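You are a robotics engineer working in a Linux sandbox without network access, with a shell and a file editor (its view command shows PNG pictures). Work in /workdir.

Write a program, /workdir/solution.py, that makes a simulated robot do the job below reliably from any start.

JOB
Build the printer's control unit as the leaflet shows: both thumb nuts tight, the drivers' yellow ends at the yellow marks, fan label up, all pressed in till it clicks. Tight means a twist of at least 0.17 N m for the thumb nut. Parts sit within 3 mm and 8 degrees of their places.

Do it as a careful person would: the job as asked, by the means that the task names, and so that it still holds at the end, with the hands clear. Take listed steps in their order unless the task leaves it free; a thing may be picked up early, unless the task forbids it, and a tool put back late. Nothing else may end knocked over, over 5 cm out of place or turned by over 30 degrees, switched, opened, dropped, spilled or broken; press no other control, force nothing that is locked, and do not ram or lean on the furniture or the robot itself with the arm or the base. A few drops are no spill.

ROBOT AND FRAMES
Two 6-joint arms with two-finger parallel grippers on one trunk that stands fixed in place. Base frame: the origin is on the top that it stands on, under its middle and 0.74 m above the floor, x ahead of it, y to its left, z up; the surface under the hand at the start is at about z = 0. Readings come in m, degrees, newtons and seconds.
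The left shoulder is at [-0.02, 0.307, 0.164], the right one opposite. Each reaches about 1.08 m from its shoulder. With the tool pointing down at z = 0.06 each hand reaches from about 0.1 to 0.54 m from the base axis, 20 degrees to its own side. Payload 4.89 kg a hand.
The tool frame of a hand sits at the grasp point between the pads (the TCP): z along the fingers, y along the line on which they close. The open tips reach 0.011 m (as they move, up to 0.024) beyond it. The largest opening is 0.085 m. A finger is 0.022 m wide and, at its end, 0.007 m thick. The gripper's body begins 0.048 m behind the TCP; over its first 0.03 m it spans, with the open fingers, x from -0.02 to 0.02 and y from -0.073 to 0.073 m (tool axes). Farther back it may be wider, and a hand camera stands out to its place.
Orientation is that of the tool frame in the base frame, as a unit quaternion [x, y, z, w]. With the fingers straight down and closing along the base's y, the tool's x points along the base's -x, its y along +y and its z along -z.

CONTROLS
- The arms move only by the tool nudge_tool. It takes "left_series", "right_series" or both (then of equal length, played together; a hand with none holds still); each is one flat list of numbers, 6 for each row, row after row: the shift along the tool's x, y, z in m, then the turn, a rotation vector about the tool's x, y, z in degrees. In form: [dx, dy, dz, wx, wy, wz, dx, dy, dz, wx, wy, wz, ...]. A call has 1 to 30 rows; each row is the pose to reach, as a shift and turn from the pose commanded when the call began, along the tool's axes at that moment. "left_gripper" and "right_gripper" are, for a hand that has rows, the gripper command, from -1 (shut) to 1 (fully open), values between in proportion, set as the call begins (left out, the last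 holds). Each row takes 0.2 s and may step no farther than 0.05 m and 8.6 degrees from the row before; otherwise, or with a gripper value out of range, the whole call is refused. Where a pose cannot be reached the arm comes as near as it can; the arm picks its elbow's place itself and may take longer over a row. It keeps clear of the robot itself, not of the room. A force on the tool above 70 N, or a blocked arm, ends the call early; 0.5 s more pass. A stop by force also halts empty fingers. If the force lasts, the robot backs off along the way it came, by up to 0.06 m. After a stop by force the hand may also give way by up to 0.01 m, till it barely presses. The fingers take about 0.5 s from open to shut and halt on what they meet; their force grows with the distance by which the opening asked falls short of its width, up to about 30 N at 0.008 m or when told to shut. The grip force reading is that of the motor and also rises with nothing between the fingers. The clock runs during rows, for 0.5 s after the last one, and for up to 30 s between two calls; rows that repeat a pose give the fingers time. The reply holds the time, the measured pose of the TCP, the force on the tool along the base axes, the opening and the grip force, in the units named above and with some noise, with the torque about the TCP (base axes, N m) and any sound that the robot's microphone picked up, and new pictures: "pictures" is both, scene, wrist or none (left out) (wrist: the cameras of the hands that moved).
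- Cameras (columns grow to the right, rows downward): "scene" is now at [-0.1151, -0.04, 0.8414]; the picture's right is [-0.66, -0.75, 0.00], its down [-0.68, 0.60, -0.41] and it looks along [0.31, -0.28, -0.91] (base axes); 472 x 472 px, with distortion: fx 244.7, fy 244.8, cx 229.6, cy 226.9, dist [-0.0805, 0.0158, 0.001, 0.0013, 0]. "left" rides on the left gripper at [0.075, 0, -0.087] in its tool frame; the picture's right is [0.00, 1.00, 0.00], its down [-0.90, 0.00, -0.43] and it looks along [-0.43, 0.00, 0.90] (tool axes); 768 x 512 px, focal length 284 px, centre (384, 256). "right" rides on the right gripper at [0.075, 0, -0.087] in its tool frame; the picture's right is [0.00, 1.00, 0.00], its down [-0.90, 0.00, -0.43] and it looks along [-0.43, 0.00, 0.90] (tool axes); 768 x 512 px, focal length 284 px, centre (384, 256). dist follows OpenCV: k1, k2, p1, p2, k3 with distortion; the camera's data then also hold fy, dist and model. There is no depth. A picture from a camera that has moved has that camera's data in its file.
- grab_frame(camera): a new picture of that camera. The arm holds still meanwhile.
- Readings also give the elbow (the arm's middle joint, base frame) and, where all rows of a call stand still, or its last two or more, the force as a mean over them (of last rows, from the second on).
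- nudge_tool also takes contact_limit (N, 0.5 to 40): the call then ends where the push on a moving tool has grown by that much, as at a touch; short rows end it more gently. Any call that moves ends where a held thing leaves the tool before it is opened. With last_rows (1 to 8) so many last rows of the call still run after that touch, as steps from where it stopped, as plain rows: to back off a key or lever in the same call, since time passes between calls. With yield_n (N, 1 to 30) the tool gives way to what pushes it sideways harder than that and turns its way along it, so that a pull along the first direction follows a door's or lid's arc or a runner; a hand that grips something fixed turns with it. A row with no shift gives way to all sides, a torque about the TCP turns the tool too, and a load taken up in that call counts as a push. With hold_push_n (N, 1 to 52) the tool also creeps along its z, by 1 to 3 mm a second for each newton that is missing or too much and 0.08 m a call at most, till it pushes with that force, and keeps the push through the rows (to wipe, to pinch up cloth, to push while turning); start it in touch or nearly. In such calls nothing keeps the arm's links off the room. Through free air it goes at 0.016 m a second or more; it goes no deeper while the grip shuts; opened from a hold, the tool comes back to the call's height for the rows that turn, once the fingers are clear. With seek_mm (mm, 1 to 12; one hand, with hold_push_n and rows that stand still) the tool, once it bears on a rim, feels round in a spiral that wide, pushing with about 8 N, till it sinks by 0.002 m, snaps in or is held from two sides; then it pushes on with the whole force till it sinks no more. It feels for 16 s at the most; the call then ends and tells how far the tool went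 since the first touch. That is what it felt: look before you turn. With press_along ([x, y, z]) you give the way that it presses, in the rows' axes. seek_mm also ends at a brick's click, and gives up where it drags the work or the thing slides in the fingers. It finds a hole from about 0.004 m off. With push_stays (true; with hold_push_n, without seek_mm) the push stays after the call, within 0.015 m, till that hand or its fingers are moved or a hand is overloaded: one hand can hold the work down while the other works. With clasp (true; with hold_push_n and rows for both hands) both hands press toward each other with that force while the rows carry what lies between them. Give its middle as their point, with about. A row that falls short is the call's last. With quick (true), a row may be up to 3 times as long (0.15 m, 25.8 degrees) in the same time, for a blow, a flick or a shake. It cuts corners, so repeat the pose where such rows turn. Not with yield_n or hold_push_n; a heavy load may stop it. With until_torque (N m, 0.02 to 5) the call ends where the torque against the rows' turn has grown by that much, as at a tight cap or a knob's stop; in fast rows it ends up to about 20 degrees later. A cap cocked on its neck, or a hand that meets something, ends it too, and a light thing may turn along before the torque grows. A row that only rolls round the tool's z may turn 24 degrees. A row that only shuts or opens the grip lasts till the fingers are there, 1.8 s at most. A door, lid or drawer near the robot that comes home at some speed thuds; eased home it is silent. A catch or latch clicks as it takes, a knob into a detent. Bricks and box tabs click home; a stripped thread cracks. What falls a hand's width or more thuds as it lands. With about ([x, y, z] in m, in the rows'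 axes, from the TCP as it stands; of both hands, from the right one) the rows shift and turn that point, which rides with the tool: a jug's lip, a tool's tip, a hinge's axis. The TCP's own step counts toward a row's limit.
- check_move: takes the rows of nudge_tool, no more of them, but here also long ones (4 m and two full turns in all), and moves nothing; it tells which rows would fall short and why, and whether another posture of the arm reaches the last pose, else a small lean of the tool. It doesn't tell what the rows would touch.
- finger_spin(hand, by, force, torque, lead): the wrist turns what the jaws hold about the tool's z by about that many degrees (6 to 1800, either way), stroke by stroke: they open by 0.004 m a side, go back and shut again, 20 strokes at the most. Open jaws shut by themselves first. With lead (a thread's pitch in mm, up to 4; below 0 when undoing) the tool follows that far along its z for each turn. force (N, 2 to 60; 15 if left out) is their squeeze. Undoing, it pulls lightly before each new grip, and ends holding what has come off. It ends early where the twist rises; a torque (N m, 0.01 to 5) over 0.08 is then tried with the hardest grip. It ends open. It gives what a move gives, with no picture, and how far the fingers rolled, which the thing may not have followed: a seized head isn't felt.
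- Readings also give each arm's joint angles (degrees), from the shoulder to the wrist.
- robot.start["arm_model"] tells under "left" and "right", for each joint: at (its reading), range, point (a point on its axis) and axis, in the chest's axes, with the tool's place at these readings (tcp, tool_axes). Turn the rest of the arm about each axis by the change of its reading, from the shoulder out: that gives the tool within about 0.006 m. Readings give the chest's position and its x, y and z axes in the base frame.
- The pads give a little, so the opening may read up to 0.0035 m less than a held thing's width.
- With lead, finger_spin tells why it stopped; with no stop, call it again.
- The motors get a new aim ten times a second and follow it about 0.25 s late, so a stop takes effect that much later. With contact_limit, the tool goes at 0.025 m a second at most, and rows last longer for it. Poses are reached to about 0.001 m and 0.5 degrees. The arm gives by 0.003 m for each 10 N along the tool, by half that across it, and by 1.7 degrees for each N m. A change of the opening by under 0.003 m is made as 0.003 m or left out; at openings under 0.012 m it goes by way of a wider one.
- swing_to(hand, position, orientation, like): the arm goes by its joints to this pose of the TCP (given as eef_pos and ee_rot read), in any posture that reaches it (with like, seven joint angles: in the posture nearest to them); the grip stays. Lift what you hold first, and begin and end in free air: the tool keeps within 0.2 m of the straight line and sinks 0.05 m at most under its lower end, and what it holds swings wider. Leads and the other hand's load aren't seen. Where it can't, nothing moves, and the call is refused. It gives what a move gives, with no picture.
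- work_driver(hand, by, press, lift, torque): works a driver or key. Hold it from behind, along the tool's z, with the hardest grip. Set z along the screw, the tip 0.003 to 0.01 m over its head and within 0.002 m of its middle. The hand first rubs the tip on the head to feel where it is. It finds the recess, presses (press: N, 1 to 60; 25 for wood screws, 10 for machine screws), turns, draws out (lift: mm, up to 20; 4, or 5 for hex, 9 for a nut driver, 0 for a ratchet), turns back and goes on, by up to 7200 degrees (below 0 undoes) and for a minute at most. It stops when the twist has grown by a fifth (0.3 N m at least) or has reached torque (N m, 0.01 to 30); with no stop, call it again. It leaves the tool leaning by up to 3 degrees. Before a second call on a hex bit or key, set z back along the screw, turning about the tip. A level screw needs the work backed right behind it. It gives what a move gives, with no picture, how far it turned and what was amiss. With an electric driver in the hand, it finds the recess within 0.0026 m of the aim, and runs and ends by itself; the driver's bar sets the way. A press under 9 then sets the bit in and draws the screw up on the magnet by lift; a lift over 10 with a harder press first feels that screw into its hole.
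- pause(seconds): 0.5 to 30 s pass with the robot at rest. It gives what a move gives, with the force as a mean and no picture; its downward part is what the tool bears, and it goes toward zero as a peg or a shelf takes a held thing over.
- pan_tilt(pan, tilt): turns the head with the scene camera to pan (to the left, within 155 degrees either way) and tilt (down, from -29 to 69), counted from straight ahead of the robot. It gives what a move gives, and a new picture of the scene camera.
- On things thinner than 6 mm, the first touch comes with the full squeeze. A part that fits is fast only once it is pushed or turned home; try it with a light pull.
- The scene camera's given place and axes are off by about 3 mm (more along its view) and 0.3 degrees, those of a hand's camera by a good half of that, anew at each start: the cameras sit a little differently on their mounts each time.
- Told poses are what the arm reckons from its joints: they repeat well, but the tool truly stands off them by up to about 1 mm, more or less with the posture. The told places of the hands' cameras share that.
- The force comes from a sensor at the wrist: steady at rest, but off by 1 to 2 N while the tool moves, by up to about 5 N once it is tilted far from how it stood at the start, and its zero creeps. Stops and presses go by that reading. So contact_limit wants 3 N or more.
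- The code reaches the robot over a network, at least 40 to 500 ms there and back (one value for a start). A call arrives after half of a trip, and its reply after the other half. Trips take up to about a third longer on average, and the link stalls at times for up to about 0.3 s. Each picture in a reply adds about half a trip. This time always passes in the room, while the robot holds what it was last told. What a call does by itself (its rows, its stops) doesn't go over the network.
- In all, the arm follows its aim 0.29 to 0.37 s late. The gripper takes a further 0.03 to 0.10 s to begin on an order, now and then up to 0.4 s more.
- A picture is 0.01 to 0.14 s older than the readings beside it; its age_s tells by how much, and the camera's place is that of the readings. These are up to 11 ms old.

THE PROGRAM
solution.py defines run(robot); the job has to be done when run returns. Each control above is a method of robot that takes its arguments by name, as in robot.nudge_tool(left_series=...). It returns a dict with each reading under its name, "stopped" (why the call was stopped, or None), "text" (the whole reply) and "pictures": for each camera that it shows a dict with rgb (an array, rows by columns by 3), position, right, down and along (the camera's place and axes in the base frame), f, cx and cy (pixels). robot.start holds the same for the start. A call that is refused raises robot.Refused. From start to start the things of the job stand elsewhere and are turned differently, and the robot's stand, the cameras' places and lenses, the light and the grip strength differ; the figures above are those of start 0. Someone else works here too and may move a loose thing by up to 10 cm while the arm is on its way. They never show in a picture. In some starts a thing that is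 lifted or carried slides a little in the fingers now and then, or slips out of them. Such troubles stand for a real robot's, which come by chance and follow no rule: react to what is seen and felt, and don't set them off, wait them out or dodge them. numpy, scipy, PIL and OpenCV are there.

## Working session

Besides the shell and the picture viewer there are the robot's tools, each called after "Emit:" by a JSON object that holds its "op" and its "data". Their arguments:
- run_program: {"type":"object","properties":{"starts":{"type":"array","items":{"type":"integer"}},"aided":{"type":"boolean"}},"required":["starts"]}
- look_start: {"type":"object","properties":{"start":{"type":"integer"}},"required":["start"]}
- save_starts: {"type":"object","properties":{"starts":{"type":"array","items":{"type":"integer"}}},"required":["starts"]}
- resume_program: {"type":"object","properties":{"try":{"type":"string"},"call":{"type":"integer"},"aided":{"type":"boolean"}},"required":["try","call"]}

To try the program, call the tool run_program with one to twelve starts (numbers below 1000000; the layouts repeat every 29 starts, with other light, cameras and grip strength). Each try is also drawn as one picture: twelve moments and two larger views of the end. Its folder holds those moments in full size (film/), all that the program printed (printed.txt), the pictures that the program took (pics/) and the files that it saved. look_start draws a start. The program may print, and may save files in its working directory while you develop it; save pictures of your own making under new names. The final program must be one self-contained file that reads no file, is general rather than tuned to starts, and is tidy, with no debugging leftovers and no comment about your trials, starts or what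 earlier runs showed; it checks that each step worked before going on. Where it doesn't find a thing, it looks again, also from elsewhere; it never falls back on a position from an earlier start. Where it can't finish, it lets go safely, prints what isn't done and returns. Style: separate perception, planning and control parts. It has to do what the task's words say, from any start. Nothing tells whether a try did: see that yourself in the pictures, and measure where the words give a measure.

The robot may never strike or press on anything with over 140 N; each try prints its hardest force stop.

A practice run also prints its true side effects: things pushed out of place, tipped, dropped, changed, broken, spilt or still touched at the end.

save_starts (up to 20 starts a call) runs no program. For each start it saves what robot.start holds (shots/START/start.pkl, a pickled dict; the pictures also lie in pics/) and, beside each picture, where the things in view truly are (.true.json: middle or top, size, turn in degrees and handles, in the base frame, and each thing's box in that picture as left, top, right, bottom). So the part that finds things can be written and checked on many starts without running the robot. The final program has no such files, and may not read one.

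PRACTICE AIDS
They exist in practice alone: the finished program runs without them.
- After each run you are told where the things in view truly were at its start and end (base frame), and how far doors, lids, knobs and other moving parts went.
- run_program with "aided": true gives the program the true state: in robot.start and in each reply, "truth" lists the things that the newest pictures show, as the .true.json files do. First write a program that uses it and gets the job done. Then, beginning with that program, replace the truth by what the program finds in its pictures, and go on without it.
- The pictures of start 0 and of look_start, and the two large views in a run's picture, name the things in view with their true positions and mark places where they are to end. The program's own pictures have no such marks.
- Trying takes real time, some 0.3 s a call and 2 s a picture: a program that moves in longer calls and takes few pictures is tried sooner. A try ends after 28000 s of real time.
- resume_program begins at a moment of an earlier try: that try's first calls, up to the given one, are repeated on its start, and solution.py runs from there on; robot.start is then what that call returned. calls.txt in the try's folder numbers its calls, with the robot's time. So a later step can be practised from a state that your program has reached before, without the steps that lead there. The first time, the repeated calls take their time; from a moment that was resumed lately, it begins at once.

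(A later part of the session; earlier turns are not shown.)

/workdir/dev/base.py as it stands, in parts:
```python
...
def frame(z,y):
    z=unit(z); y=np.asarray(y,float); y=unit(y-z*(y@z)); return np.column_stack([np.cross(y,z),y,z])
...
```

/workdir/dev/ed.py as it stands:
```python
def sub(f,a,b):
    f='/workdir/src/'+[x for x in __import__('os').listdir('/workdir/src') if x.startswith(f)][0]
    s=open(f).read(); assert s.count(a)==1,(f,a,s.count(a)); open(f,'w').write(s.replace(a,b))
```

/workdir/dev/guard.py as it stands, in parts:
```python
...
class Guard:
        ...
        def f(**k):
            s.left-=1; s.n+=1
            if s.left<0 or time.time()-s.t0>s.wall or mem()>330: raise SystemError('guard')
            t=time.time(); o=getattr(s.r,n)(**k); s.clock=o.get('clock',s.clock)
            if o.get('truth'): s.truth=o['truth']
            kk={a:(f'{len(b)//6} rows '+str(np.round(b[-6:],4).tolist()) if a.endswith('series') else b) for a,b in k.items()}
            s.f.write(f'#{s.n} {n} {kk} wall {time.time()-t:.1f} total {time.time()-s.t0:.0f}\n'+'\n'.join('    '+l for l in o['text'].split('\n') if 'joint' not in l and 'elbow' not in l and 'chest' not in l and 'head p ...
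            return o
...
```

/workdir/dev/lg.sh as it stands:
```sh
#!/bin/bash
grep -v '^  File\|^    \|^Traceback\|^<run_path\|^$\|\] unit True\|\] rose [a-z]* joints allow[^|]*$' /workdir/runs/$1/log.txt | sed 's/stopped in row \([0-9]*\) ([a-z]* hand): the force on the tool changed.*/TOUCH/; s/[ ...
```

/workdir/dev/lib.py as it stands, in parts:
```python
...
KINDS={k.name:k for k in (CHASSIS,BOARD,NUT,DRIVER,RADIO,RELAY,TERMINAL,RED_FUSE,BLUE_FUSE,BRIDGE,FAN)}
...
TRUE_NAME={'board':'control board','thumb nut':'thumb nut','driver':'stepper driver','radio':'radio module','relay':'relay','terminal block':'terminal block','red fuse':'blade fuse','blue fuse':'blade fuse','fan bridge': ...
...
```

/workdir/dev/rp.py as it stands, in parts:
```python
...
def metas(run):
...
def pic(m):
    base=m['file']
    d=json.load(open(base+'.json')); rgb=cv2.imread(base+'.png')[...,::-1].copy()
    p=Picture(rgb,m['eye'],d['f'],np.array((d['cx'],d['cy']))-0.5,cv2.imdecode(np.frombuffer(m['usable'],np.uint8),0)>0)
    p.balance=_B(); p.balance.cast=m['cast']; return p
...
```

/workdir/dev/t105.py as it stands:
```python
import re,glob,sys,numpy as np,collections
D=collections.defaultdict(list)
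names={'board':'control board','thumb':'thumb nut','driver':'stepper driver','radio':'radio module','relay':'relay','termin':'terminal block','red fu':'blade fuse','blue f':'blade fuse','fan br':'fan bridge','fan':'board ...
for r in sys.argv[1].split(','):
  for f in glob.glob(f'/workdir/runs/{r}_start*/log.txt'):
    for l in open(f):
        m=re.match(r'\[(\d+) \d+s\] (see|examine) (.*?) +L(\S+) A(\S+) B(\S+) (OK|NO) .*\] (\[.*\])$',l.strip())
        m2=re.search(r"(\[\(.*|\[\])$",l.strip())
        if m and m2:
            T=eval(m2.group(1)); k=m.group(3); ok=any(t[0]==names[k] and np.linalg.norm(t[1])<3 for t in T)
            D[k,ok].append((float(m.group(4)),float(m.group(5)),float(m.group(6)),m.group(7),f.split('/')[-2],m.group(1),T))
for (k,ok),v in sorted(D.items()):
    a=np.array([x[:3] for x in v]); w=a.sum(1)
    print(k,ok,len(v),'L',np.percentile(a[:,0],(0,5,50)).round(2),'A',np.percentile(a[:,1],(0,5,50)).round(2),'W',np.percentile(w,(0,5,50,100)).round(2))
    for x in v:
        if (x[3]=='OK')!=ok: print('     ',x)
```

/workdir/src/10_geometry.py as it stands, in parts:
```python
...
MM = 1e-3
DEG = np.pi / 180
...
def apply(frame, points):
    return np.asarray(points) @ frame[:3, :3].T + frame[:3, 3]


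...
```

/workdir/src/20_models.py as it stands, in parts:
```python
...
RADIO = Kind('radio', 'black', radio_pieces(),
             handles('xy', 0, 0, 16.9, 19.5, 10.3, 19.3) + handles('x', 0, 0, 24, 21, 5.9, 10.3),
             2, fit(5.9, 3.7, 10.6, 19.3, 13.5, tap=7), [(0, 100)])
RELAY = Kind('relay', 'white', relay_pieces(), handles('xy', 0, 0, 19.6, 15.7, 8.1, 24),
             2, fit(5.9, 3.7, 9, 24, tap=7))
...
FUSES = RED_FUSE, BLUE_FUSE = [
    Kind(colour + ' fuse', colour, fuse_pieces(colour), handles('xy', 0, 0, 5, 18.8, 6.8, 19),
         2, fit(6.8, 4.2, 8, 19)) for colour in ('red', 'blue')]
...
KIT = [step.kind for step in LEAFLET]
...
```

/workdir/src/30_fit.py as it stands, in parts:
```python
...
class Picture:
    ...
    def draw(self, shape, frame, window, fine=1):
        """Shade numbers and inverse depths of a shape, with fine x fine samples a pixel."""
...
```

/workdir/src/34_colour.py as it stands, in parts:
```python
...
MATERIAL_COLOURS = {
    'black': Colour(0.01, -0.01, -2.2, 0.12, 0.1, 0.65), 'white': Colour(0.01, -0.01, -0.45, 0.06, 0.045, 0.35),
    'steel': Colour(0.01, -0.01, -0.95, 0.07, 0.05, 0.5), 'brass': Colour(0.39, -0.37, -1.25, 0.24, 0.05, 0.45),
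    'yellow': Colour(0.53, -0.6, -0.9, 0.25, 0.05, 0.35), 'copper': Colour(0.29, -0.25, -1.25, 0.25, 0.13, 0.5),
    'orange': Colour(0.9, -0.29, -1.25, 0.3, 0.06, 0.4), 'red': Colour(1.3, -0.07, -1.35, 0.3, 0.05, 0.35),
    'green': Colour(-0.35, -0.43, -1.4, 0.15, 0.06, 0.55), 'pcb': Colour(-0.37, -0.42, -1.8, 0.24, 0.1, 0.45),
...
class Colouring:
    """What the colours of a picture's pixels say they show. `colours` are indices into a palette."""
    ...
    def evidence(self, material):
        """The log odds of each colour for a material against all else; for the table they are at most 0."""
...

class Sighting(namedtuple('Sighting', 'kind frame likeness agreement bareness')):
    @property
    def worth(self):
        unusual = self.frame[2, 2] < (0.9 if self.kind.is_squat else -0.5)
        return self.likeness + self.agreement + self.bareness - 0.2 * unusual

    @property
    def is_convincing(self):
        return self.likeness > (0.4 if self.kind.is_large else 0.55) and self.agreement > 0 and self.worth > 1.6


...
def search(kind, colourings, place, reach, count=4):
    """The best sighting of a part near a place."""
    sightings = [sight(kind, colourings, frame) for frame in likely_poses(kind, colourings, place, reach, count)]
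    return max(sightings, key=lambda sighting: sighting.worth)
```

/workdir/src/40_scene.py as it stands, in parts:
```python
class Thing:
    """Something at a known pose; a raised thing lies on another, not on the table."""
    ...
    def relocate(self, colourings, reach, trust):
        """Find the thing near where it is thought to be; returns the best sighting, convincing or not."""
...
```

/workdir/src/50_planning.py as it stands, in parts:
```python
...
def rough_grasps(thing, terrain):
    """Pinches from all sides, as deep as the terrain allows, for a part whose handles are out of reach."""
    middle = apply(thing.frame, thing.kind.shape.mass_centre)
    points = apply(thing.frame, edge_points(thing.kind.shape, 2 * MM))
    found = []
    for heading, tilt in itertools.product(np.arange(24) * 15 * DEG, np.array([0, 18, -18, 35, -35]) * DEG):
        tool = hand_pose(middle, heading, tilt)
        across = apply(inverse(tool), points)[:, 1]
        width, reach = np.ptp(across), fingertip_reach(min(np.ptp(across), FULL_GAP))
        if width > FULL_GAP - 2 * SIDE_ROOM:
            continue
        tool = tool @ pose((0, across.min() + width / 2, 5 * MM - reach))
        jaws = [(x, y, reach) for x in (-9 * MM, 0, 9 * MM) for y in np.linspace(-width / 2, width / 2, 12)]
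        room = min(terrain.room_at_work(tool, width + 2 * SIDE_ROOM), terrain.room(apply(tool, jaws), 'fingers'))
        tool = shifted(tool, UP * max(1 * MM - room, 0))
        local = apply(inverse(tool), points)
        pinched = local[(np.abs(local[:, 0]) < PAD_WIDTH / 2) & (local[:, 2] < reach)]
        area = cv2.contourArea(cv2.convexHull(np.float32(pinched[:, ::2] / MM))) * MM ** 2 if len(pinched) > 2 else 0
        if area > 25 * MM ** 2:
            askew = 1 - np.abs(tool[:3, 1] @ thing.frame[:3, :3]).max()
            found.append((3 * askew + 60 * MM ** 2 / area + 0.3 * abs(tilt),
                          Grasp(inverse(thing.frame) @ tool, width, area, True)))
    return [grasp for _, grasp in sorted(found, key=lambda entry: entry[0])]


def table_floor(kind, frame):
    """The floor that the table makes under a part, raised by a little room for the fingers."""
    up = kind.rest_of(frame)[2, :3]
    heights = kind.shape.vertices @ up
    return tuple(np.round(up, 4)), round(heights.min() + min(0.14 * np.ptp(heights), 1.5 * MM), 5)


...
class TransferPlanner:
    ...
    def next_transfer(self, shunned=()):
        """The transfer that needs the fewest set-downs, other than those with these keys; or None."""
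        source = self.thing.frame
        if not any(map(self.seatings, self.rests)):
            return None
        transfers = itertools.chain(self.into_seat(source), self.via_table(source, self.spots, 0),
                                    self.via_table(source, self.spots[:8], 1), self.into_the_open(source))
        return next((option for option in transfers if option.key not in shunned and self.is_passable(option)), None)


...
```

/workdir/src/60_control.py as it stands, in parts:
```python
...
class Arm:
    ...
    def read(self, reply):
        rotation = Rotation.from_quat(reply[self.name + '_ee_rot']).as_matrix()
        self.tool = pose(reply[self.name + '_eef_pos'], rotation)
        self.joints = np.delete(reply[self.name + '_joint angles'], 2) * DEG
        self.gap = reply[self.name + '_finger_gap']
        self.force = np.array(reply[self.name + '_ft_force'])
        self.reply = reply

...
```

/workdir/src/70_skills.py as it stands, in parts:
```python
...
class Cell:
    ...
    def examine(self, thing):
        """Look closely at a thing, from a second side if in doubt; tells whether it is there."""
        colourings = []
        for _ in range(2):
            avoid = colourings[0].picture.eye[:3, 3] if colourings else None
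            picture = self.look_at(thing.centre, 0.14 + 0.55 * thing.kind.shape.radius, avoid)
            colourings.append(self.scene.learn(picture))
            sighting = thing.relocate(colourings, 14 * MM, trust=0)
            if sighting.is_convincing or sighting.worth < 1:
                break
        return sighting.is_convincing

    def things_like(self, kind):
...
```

```bash
cd /workdir; python - <<'E'
exec(open('/workdir/dev/ed.py').read())
sub('50',"        if not any(map(self.seatings, self.rests)):\n","        if not any(map(self.seatings, [table_floor(self.kind, source), *self.rests])):\n")
sub('50',"np.array([0, 18, -18, 35, -35]) * DEG):","np.array([0, 18, -18, 35, -35, 50, -50]) * DEG):")
# rival check
sub('70','''            if sighting.is_convincing or sighting.worth < 1:
                break
        return sighting.is_convincing
''','''            if sighting.worth > SURE or sighting.worth < 1:
                break
        return sighting.is_convincing and (thing.raised or not has_rival(sighting, colourings))
''')
s=open('/workdir/src/34_colour.py').read()
s+='''

def has_rival(sighting, colourings):
    """Whether a small part of another kind is a better match for what was sighted."""
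    if sighting.worth > SURE or sighting.kind.is_large:
        return False
    place = apply(sighting.frame, sighting.kind.shape.centre) * (1, 1, 0)
    rivals = [kind for kind in dict.fromkeys(KIT) if not kind.is_large and kind is not sighting.kind]
    return any(search(kind, colourings, place, 12 * MM, 2).worth > sighting.worth + 0.1 for kind in rivals)
'''
s=s.replace("class Sighting(namedtuple","SURE = 2.05\n\n\nclass Sighting(namedtuple")
open('/workdir/src/34_colour.py','w').write(s)
E
cat > dev/t110.py <<'E'
# replay of close looks with the present models
exec(open('/workdir/dev/rp.py').read())
cv2.setNumThreads(1); K={}
for r in sum((RUNS(x) for x in sys.argv[1].split(',')),[]):
    n=0
    for m in metas(r):
        if m['tag']=='see' and m['kind'] in sys.argv[2].split(',') and not m['raised']:
            k=KINDS[m['kind']]; c=apply(m['frame'],k.shape.centre); T=sorted(m['truth'],key=lambda t:np.linalg.norm(np.array(t['centre'])-c))[0]
            if np.linalg.norm(np.array(T['centre'])-c)>0.015: continue
            true=T['name']==TRUE_NAME[k.name]; n+=true
            if true and n>8: continue
            col=[Colouring(pic(m))]; s=Thing(k,m['frame']).relocate(col,8*MM,0); t=time.time()
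            rv=s.is_convincing and has_rival(s,col)
            if true: K.setdefault((k.name,round(s.frame[2,2])),[]).append((s.likeness,s.agreement,s.worth))
            if true!=(s.is_convincing and not rv) or rv or true and s.worth<SURE: print(r[-3:],m['n'],k.name,T['name'],T.get('tilt'),np.round(s[2:],2),s.is_convincing,'RIVAL'*rv,f'{time.time()-t:.1f}s')
for k,v in K.items(): print(k,len(v),np.percentile(v,(0,10,50),axis=0).T.round(2).tolist())
E
time (timeout 280 python dev/t110.py 019 radio,'blue fuse' > /tmp/a.txt & timeout 280 python dev/t110.py 019 relay > /tmp/b.txt; timeout 100 python dev/t57.py 19 >> /tmp/b.txt; wait); cat /tmp/a.txt /tmp/b.txt
```

```text
148 29 radio relay 90 [0.73 0.13 0.98] True RIVAL 0.9s
148 31 radio relay 90 [0.62 0.05 0.99] True RIVAL 1.0s
148 49 radio relay 90 [0.79 0.05 0.99] True RIVAL 0.9s
148 53 radio relay 90 [0.61 0.03 0.99] True RIVAL 0.9s
148 390 blue fuse stepper driver 97 [0.68 0.24 0.75] True RIVAL 1.1s
148 393 blue fuse stepper driver 97 [0.6  0.26 0.74] True RIVAL 0.8s
('radio', 0) 11 [[0.75, 0.75, 0.84], [0.43, 0.5, 0.58], [2.26, 2.31, 2.42]]
('radio', 1) 15 [[0.68, 0.81, 0.83], [0.3, 0.37, 0.44], [2.12, 2.19, 2.27]]
('blue fuse', 0) 17 [[0.65, 0.78, 0.9], [0.52, 0.54, 0.75], [2.43, 2.44, 2.6]]
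145 339 relay pin cap 0 [0.59 0.18 1.  ] True  2.3s
145 343 relay pin cap 0 [0.55 0.22 1.  ] True  2.3s
151 213 relay pin cap 0 [0.57 0.18 1.  ] True  2.1s
151 214 relay pin cap 0 [0.6  0.25 1.  ] True  2.1s
151 216 relay pin cap 0 [0.57 0.18 1.  ] True  2.4s
('relay', 0) 14 [[0.83, 0.88, 0.93], [0.44, 0.53, 0.67], [2.37, 2.41, 2.58]]
('relay', 1) 17 [[0.76, 0.83, 0.94], [0.46, 0.47, 0.61], [2.22, 2.33, 2.53]]
19 r ~l~l r rrr rr rr r rr rr ll20 rrr20 ~r~r35 rr35 Rll42>r20 Rrl42>r - r 29s
real	1m9.730s
user	1m39.175s
sys	0m0.695s
```

```bash
cd /workdir; python dev/t105.py 015 | grep -v "^    " ; sed -n 100,141p src/10_geometry.py; cat > dev/t111.py <<'E'
# agreement by material
exec(open('/workdir/dev/rp.py').read())
cv2.setNumThreads(1); K={}
for r in sum((RUNS(x) for x in sys.argv[1].split(',')),[]):
    for m in metas(r):
        if m['tag']=='see' and m['kind']==sys.argv[2]:
            k=KINDS[m['kind']]; f=m['frame']; c=apply(f,k.shape.centre); T=sorted(m['truth'],key=lambda t:np.linalg.norm(np.array(t['centre'])-c))[0]
            if np.linalg.norm(np.array(T['centre'])-c)>0.003: continue
            p=pic(m); col=Colouring(p); sh,_=p.draw(k.shape,f,(0,0,*p.size))
            for mat in set(k.shape.materials)&set(MATERIAL_COLOURS):
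                mask=(k.shape.materials==mat)[sh]&p.usable
                if mask.any(): K.setdefault((round(f[2,2]),mat),[]).append((mask.sum(),col.evidence(mat)[col.colours[mask]].mean(),*np.median(col.tones[col.colours[mask]],0)))
for k,v in sorted(K.items()): print(k,len(v),np.percentile(v,(10,50,90),axis=0).T.round(2).tolist())
E
python dev/t111.py 018 driver
```

```text
board False 2 L [0.12 0.12 0.13] A [-0.45 -0.45 -0.43] W [0.48 0.49 0.53 0.58]
board True 10 L [0.69 0.69 0.71] A [0.56 0.58 0.64] W [2.26 2.27 2.34 2.41]
driver True 95 L [0.32 0.41 0.62] A [0.02 0.1  0.38] W [1.34 1.52 2.   2.44]
thumb True 45 L [0.43 0.47 0.87] A [0.04 0.06 0.61] W [1.62 1.93 2.34 2.54]

def socket(material, x, y, width, depth, z0, z1, wall):
    """Four walls round an opening; all measures in mm."""
    pieces = block(material + ' floor', x, y, width - 2 * wall, depth - 2 * wall, z0, z0 + 0.3)
    for side in (-1, 1):
        pieces += block(material, x + side * (width - wall) / 2, y, wall, depth, z0, z1)
        pieces += block(material, x, y + side * (depth - wall) / 2, width - 2 * wall, wall, z0, z1)
    return pieces


class Shape:
    """Upright prisms. Faces of one material that look the same way share a shade."""

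    def __init__(self, pieces):
        self.pieces = pieces
        vertices, normals, outlines, shade_of, shades = [], [], [], [], {}
        for piece in pieces:
            n, first = len(piece.outline), len(vertices)
            vertices += [(x, y, z) for z in (piece.z0, piece.z1) for x, y in piece.outline]
            faces = [(range(n, 2 * n), UP)]
            if piece.z1 - piece.z0 > 0.35 * MM:
                faces.append((range(n), -UP))
                for i in range(n):
                    j = (i + 1) % n
                    dx, dy = piece.outline[j] - piece.outline[i]
                    faces.append(((i, j, n + j, n + i), unit((dy, -dx, 0))))
            for corners, normal in faces:
                key = piece.material, tuple(np.round(normal * 2.2).astype(int))
                shade_of.append(shades.setdefault(key, len(shades) + 1))
                outlines.append(first + np.array(corners))
                normals.append(normal)
        self.vertices, self.normals, self.shade_of = np.array(vertices), np.array(normals), np.array(shade_of)
        most = max(map(len, outlines))
        self.faces = np.array([outline.take(range(most), mode='clip') for outline in outlines])
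        self.anchors = self.vertices[self.faces[:, 0]]
        self.materials = np.array(['open'] + [material.split()[0] for material, _ in shades])
        self.lettered = np.uint8([False] + ['lettering' in material for material, _ in shades])
        self.low, self.high = self.vertices.min(0), self.vertices.max(0)
        self.centre = (self.low + self.high) / 2
        self.radius = np.linalg.norm(self.high - self.low) / 2
        volumes = [cv2.contourArea(np.float32(p.outline / MM)) * (p.z1 - p.z0) for p in pieces]
        self.mass_centre = np.average([(*p.outline.mean(0), (p.z0 + p.z1) / 2) for p in pieces], 0, volumes)
(0, np.str_('black')) 73 [[129.6, 167.0, 304.0], [-0.56, 0.03, 0.92], [-0.04, 0.03, 0.25], [-0.16, 0.01, 0.21], [-1.86, -1.54, -1.22]]
(0, np.str_('brass')) 73 [[168.4, 214.0, 542.6], [-0.31, 0.95, 1.62], [0.04, 0.27, 0.43], [-0.36, -0.23, -0.04], [-1.63, -1.21, -0.72]]
(0, np.str_('navy')) 73 [[516.0, 665.0, 781.6], [0.9, 1.18, 1.33], [-0.77, -0.76, -0.7], [0.57, 0.63, 0.66], [-1.61, -1.34, -0.85]]
(0, np.str_('purple')) 73 [[124.4, 168.0, 183.0], [-0.11, 0.99, 1.68], [-0.14, -0.07, -0.02], [0.25, 0.43, 0.57], [-1.65, -1.21, -1.01]]
(0, np.str_('steel')) 46 [[8.0, 10.0, 13.0], [-1.2, -1.18, -0.13], [0.04, 0.24, 0.51], [-0.52, -0.27, -0.12], [-2.07, -1.61, -1.04]]
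(0, np.str_('yellow')) 73 [[89.6, 135.0, 147.0], [0.07, 0.6, 1.18], [0.28, 0.39, 0.5], [-0.52, -0.4, -0.3], [-1.55, -1.07, -0.66]]
(1, np.str_('black')) 55 [[15.0, 20.0, 28.2], [-1.62, -0.75, 0.61], [-0.23, -0.17, 0.29], [-0.06, 0.14, 0.27], [-2.16, -1.66, -1.22]]
(1, np.str_('brass')) 50 [[8.7, 15.0, 18.0], [-2.5, -2.45, -0.8], [-0.25, -0.19, 0.4], [-0.22, 0.09, 0.13], [-1.79, -1.32, -1.1]]
(1, np.str_('navy')) 58 [[526.2, 584.0, 770.6], [0.46, 0.63, 0.97], [-0.66, -0.58, -0.5], [0.51, 0.58, 0.62], [-1.81, -1.66, -1.19]]
(1, np.str_('purple')) 58 [[203.7, 218.0, 278.1], [-0.01, 0.44, 1.19], [-0.23, -0.18, 0.04], [0.25, 0.4, 0.49], [-1.87, -1.43, -1.29]]
(1, np.str_('steel')) 58 [[5.0, 7.0, 24.9], [-1.2, -0.26, 0.79], [-0.01, 0.18, 0.31], [-0.31, -0.16, 0.07], [-1.55, -1.03, -0.56]]
(1, np.str_('yellow')) 58 [[92.0, 107.0, 193.9], [-0.99, -0.33, 1.04], [-0.14, 0.17, 0.44], [-0.45, -0.15, 0.18], [-1.54, -1.05, -0.62]]
```

```bash
cd /workdir; python - <<'E'
exec(open('/workdir/dev/ed.py').read())
s=open('/workdir/src/34_colour.py').read(); s=s[:s.index("\n\ndef has_rival")].replace("SURE = 2.05\n\n\n",""); open('/workdir/src/34_colour.py','w').write(s)
sub('70','''            if sighting.worth > SURE or sighting.worth < 1:
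                break
        return sighting.is_convincing and (thing.raised or not has_rival(sighting, colourings))
''','''            if sighting.is_convincing or sighting.worth < 1:
                break
        return sighting.is_convincing
''')
sub('34','''        return self.likeness > (0.4 if self.kind.is_large else 0.55) and self.agreement > 0 and self.worth > 1.6
''','''        has_look_alikes = self.kind in (RADIO, RELAY, *FUSES)
        return (self.likeness > (0.4 if self.kind.is_large else 0.5) and self.worth > 1.6
                and self.likeness + self.agreement > (0.98 if has_look_alikes else 0.7))
''')
E
dev/lg.sh 019_start150 230 | sed -n '/===== blue fuse/,/===== fan br/p' | head -50;  dev/lg.sh 019_start145 230 | sed -n '/===== blue fuse/,/===== fan br/p' | head -50
```

```text
[482 1201s] ===== blue fuse wall 1248 cpu 84 mem 169
[483 1204s] examine blue f L0.72 A0.83 B1.00 OK [0.3294 0.2461 0.0025] [1. 0. 0.] [0. -2. -1.8] [-0.3 0. -0.] [('blade fuse', [0.6, 0.9, 0.5], 90)]
[483 1204s] plan blue fuse left final lean 48 42 w 18.8 area 25 [0.3513 0.1135] 0.1s
[484 1208s] see blue f L0.96 A0.55 B1.00 OK [0.3297 0.2464 0.0025] [1. 0. 0.] [0. 0.4 0.4] [0.1 -0. 0.] [('blade fuse', [0.3, 0.6, 0.5], 90)]
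[488 1216s] picked 0.0187
[490 1222s] inhand blue fuse 0.79 [6.1 0.3 4.8] [-0. -0. -0.]
[490 1222s] refit fuse stand True 0.59 [0.3 -0.8 0.] [0. 0. -0.8] z 0.0 0.3s
[491 1226s] inhand blue fuse 0.78 [-0.2 0.3 0.1] [0. 0. 0.]
[491 1226s] refit fuse stand False 0.14 [0. 0. 0.] [0. 0. 0.] z 0.0 0.3s
[491 1226s] TROUBLE the fuse stand is not where it was ['carry_out', 'move_on', 'insert']
[493 1233s] inhand blue fuse 0.84 [-0.2 -0.2 -0.] [0. -0. 0.]
[495 1238s] let_go blue fuse foot z 0.3 F [-0.9 0.7 -2.4]
[511 1291s] refit chassis True 0.69 [0.8 0.3 -0.2] [0. 0. 0.2] z 0.0 0.7s
[511 1291s] survey [0.2731 -0.094 0.] -90 ['fan bridge', 'fuse stand'] 35s
[512 1295s] examine blue f L0.68 A0.79 B1.00 OK [0.3306 0.2468 0.0025] [1. 0. 0.] [0. -1. -1.2] [0.2 0. 0.] [('blade fuse', [0.4, 0.2, 0.5], 90)]
[512 1295s] plan blue fuse left final lean 48 42 w 18.8 area 25 [0.3541 0.1113] 0.1s
[515 1308s] see blue f L0.95 A0.53 B1.00 OK [0.3309 0.2469 0.0025] [1. 0. 0.] [0. 0.2 0.2] [-0.2 -0. -0.] [('blade fuse', [0.1, 0.1, 0.5], 90)]
[519 1317s] picked 0.0187
[521 1323s] inhand blue fuse 0.76 [5.6 0.3 4.4] [-0. -0. 0.]
[521 1323s] refit fuse stand True 0.75 [-0.6 1.1 -0.6] [0. 0. 0.] z 0.0 0.1s
[522 1326s] inhand blue fuse 0.83 [5.4 -0. 3.8] [-0. 0. -0.]
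[522 1326s] refit fuse stand True 0.24 [-0.5 6.1 0.] [0. 0. 1.1] z 0.0 0.4s
[524 1332s] feed blue fuse True short 0.0 calls 1 [-0.1 -0.4 -0.3] [-0. -0.2 -0.1] tool [-0.2 -0.4 0.]
[524 1332s] let_go blue fuse foot z 4.9 F [-0.8 1.1 -1.2]
[526 1335s] plan blue fuse left final lean 0 0 w 5.0 area 191 [0.2391 -0.1061] 0.5s
[528 1340s] see blue f L0.53 A-0.42 B0.70 NO [0.3452 0.112 0.0147] [0. 0. 1.] [1.9 1.7 0.] [0. 0. -2.8] []
[529 1342s] examine blue f L0.85 A-0.40 B0.70 NO [0.348 0.1185 0.0147] [0. 0. 1.] [8.3 -1.3 0.] [0. 0. -0.9] [('blade fuse', [-1.0, 5.5, -0.7], 0)]
[531 1348s] examine blue f L0.68 A-0.44 B0.70 NO [0.3444 0.1181 0.0147] [0. 0. 1.] [7.9 2.3 0.] [0. 0. -3.2] [('blade fuse', [2.6, 5.9, -0.7], 0)]
[531 1348s] TROUBLE the blue fuse is not where it was ['carry_out', 'move_on', 'pick']
[531 1348s] result False
[534 1353s] ===== fan bridge wall 1361 cpu 98 mem 170
[532 1293s] ===== blue fuse wall 1328 cpu 125 mem 146
[533 1298s] examine blue f L0.90 A0.57 B0.98 OK [0.6275 -0.1398 0.0025] [1. 0. 0.] [0. -2. -0.3] [1.5 0. 0.] [('blade fuse', [0.5, -0.2, 0.5], 90)]
[533 1298s] plan blue fuse right table lean 62 28 w 18.8 area 13 [0.526 -0.126] 2.2s
[535 1307s] see blue f L0.91 A0.52 B1.00 OK [0.6282 -0.1403 0.0025] [1. 0. 0.] [0. -0.6 0.4] [0.5 0. 0.] [('blade fuse', [-0.2, 0.3, 0.5], 90)]
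[536 1310s] TROUBLE the right arm did not get there (stopped in row 9 (right hand): the arm was blocked (hand on something outside); the commanded pose is now the measured one) ['pick', 'travel', 'cross', 'fly', 'follow']
[552 1362s] refit chassis True 0.69 [-0.4 1.5 -0.2] [0. 0. -0.] z -0.0 0.4s
[552 1362s] survey [0.3099 -0.4865 -0.] -90 ['fan bridge', 'fuse stand'] 36s
[553 1367s] examine blue f L0.92 A0.70 B0.97 OK [0.6277 -0.1396 0.0025] [1. 0. 0.] [0. -1.1 -1.3] [3.4 0. 0.] [('blade fuse', [0.3, -0.4, 0.5], 90)]
[553 1367s] plan blue fuse left table lean 20 20 w 18.8 area 37 [0.5322 -0.1152] 0.3s
[556 1380s] see blue f L0.92 A0.58 B0.96 OK [0.6269 -0.1407 0.0025] [1. 0. 0.] [0. 0.6 1.2] [-0.1 0. -0.] [('blade fuse', [1.1, 0.7, 0.5], 90)]
[556 1380s] REPLAN 0.0847
[556 1380s] plan blue fuse left table lean 20 20 w 18.8 area 37 [0.5488 -0.1158] 0.3s
[558 1386s] see blue f L0.90 A0.43 B0.98 OK [0.6269 -0.1394 0.0025] [1. 0. 0.] [0. 0.2 -1.3] [-0.1 0. -0.] [('blade fuse', [1.1, -0.6, 0.5], 90)]
[562 1394s] picked 0.0188
[563 1396s] inhand blue fuse 0.81 [-0.2 0. 0.2] [0. 0. 0.]
[565 1401s] let_go blue fuse foot z 0.1 F [0.6 -0.2 0.2]
[567 1404s] plan blue fuse left final lean 48 42 w 18.8 area 25 [0.4022 -0.2392] 0.2s
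[570 1411s] see blue f L0.84 A0.58 B0.98 OK [0.5397 -0.1213 0.0025] [1. -0. 0.] [0. -0.2 1.1] [-0. -0. -0.] [('blade fuse', [1.3, 0.3, 0.5], 90)]
[574 1420s] picked 0.0188
[575 1423s] inhand blue fuse 0.8 [6.6 0.4 5.1] [-0. 0. -0.]
[575 1423s] refit fuse stand True 0.7 [-0.7 -0. 2.4] [0. 0. 0.2] z 0.0 0.1s
[576 1426s] inhand blue fuse 0.86 [7.6 0.1 5.8] [0. 0. 0.]
[576 1426s] refit fuse stand True 0.34 [3.2 2.6 0.] [0. 0. -1.7] z 0.0 0.2s
[580 1433s] walled False 3.6
[582 1437s] feel blue fuse True rim 2.0 probes 2 moved [0.9 -0.2 -1.8] F [1.5 -3.1 3.7]
[585 1441s] walled False 1.2
[614 1497s] feel blue fuse False rim 1.3 probes 29 moved [-0. -0.1 1.8] F [2.2 -1.9 1.7]
[614 1497s] feed blue fuse False short 1.8 calls 37 [-0.1 -0.2 3.1] [-0. -0.1 -0.1] tool [2.2 -0.2 -0.]
[615 1497s] inhand blue fuse 0.84 [1.5 -0.1 -1.5] [0. -1.9 -0.]
[615 1497s] refit fuse stand True 0.35 [0.1 -1.3 -0.] [0. 0. 2.4] z 0.0 0.3s
[615 1497s] TROUBLE the blue fuse has slid too far in the fingers ['carry_out', 'move_on', 'insert']
[615 1497s] result False
[616 1501s] inhand blue fuse 0.61 [6.7 0.3 6.] [-0. 4.9 -0.]
[618 1508s] let_go blue fuse foot z -4.4 F [0.7 0.6 0.4]
[623 1516s] ===== fan bridge wall 1508 cpu 142 mem 150
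```

```bash
cd /workdir; ls; wc -l src/*; cat dev/build.sh
```

```text
dev
pics
runs
shots
solution.py
src
src_v1
start0
v
   141 src/10_geometry.py
   400 src/20_models.py
   254 src/30_fit.py
    19 src/32_camera.py
   176 src/34_colour.py
   139 src/38_survey.py
   146 src/40_scene.py
   426 src/50_planning.py
   165 src/60_control.py
   242 src/70_skills.py
   111 src/80_job.py
  2219 total
#!/bin/bash
# usage: build.sh [dev script]
cd /workdir
if [ -z "$1" ]; then cat src/*.py > solution.py; else cat src/*.py dev/guard.py dev/dbg.py "$1" > solution.py; fi
python -c "import ast;ast.parse(open('/workdir/solution.py').read())"; wc -l solution.py
```

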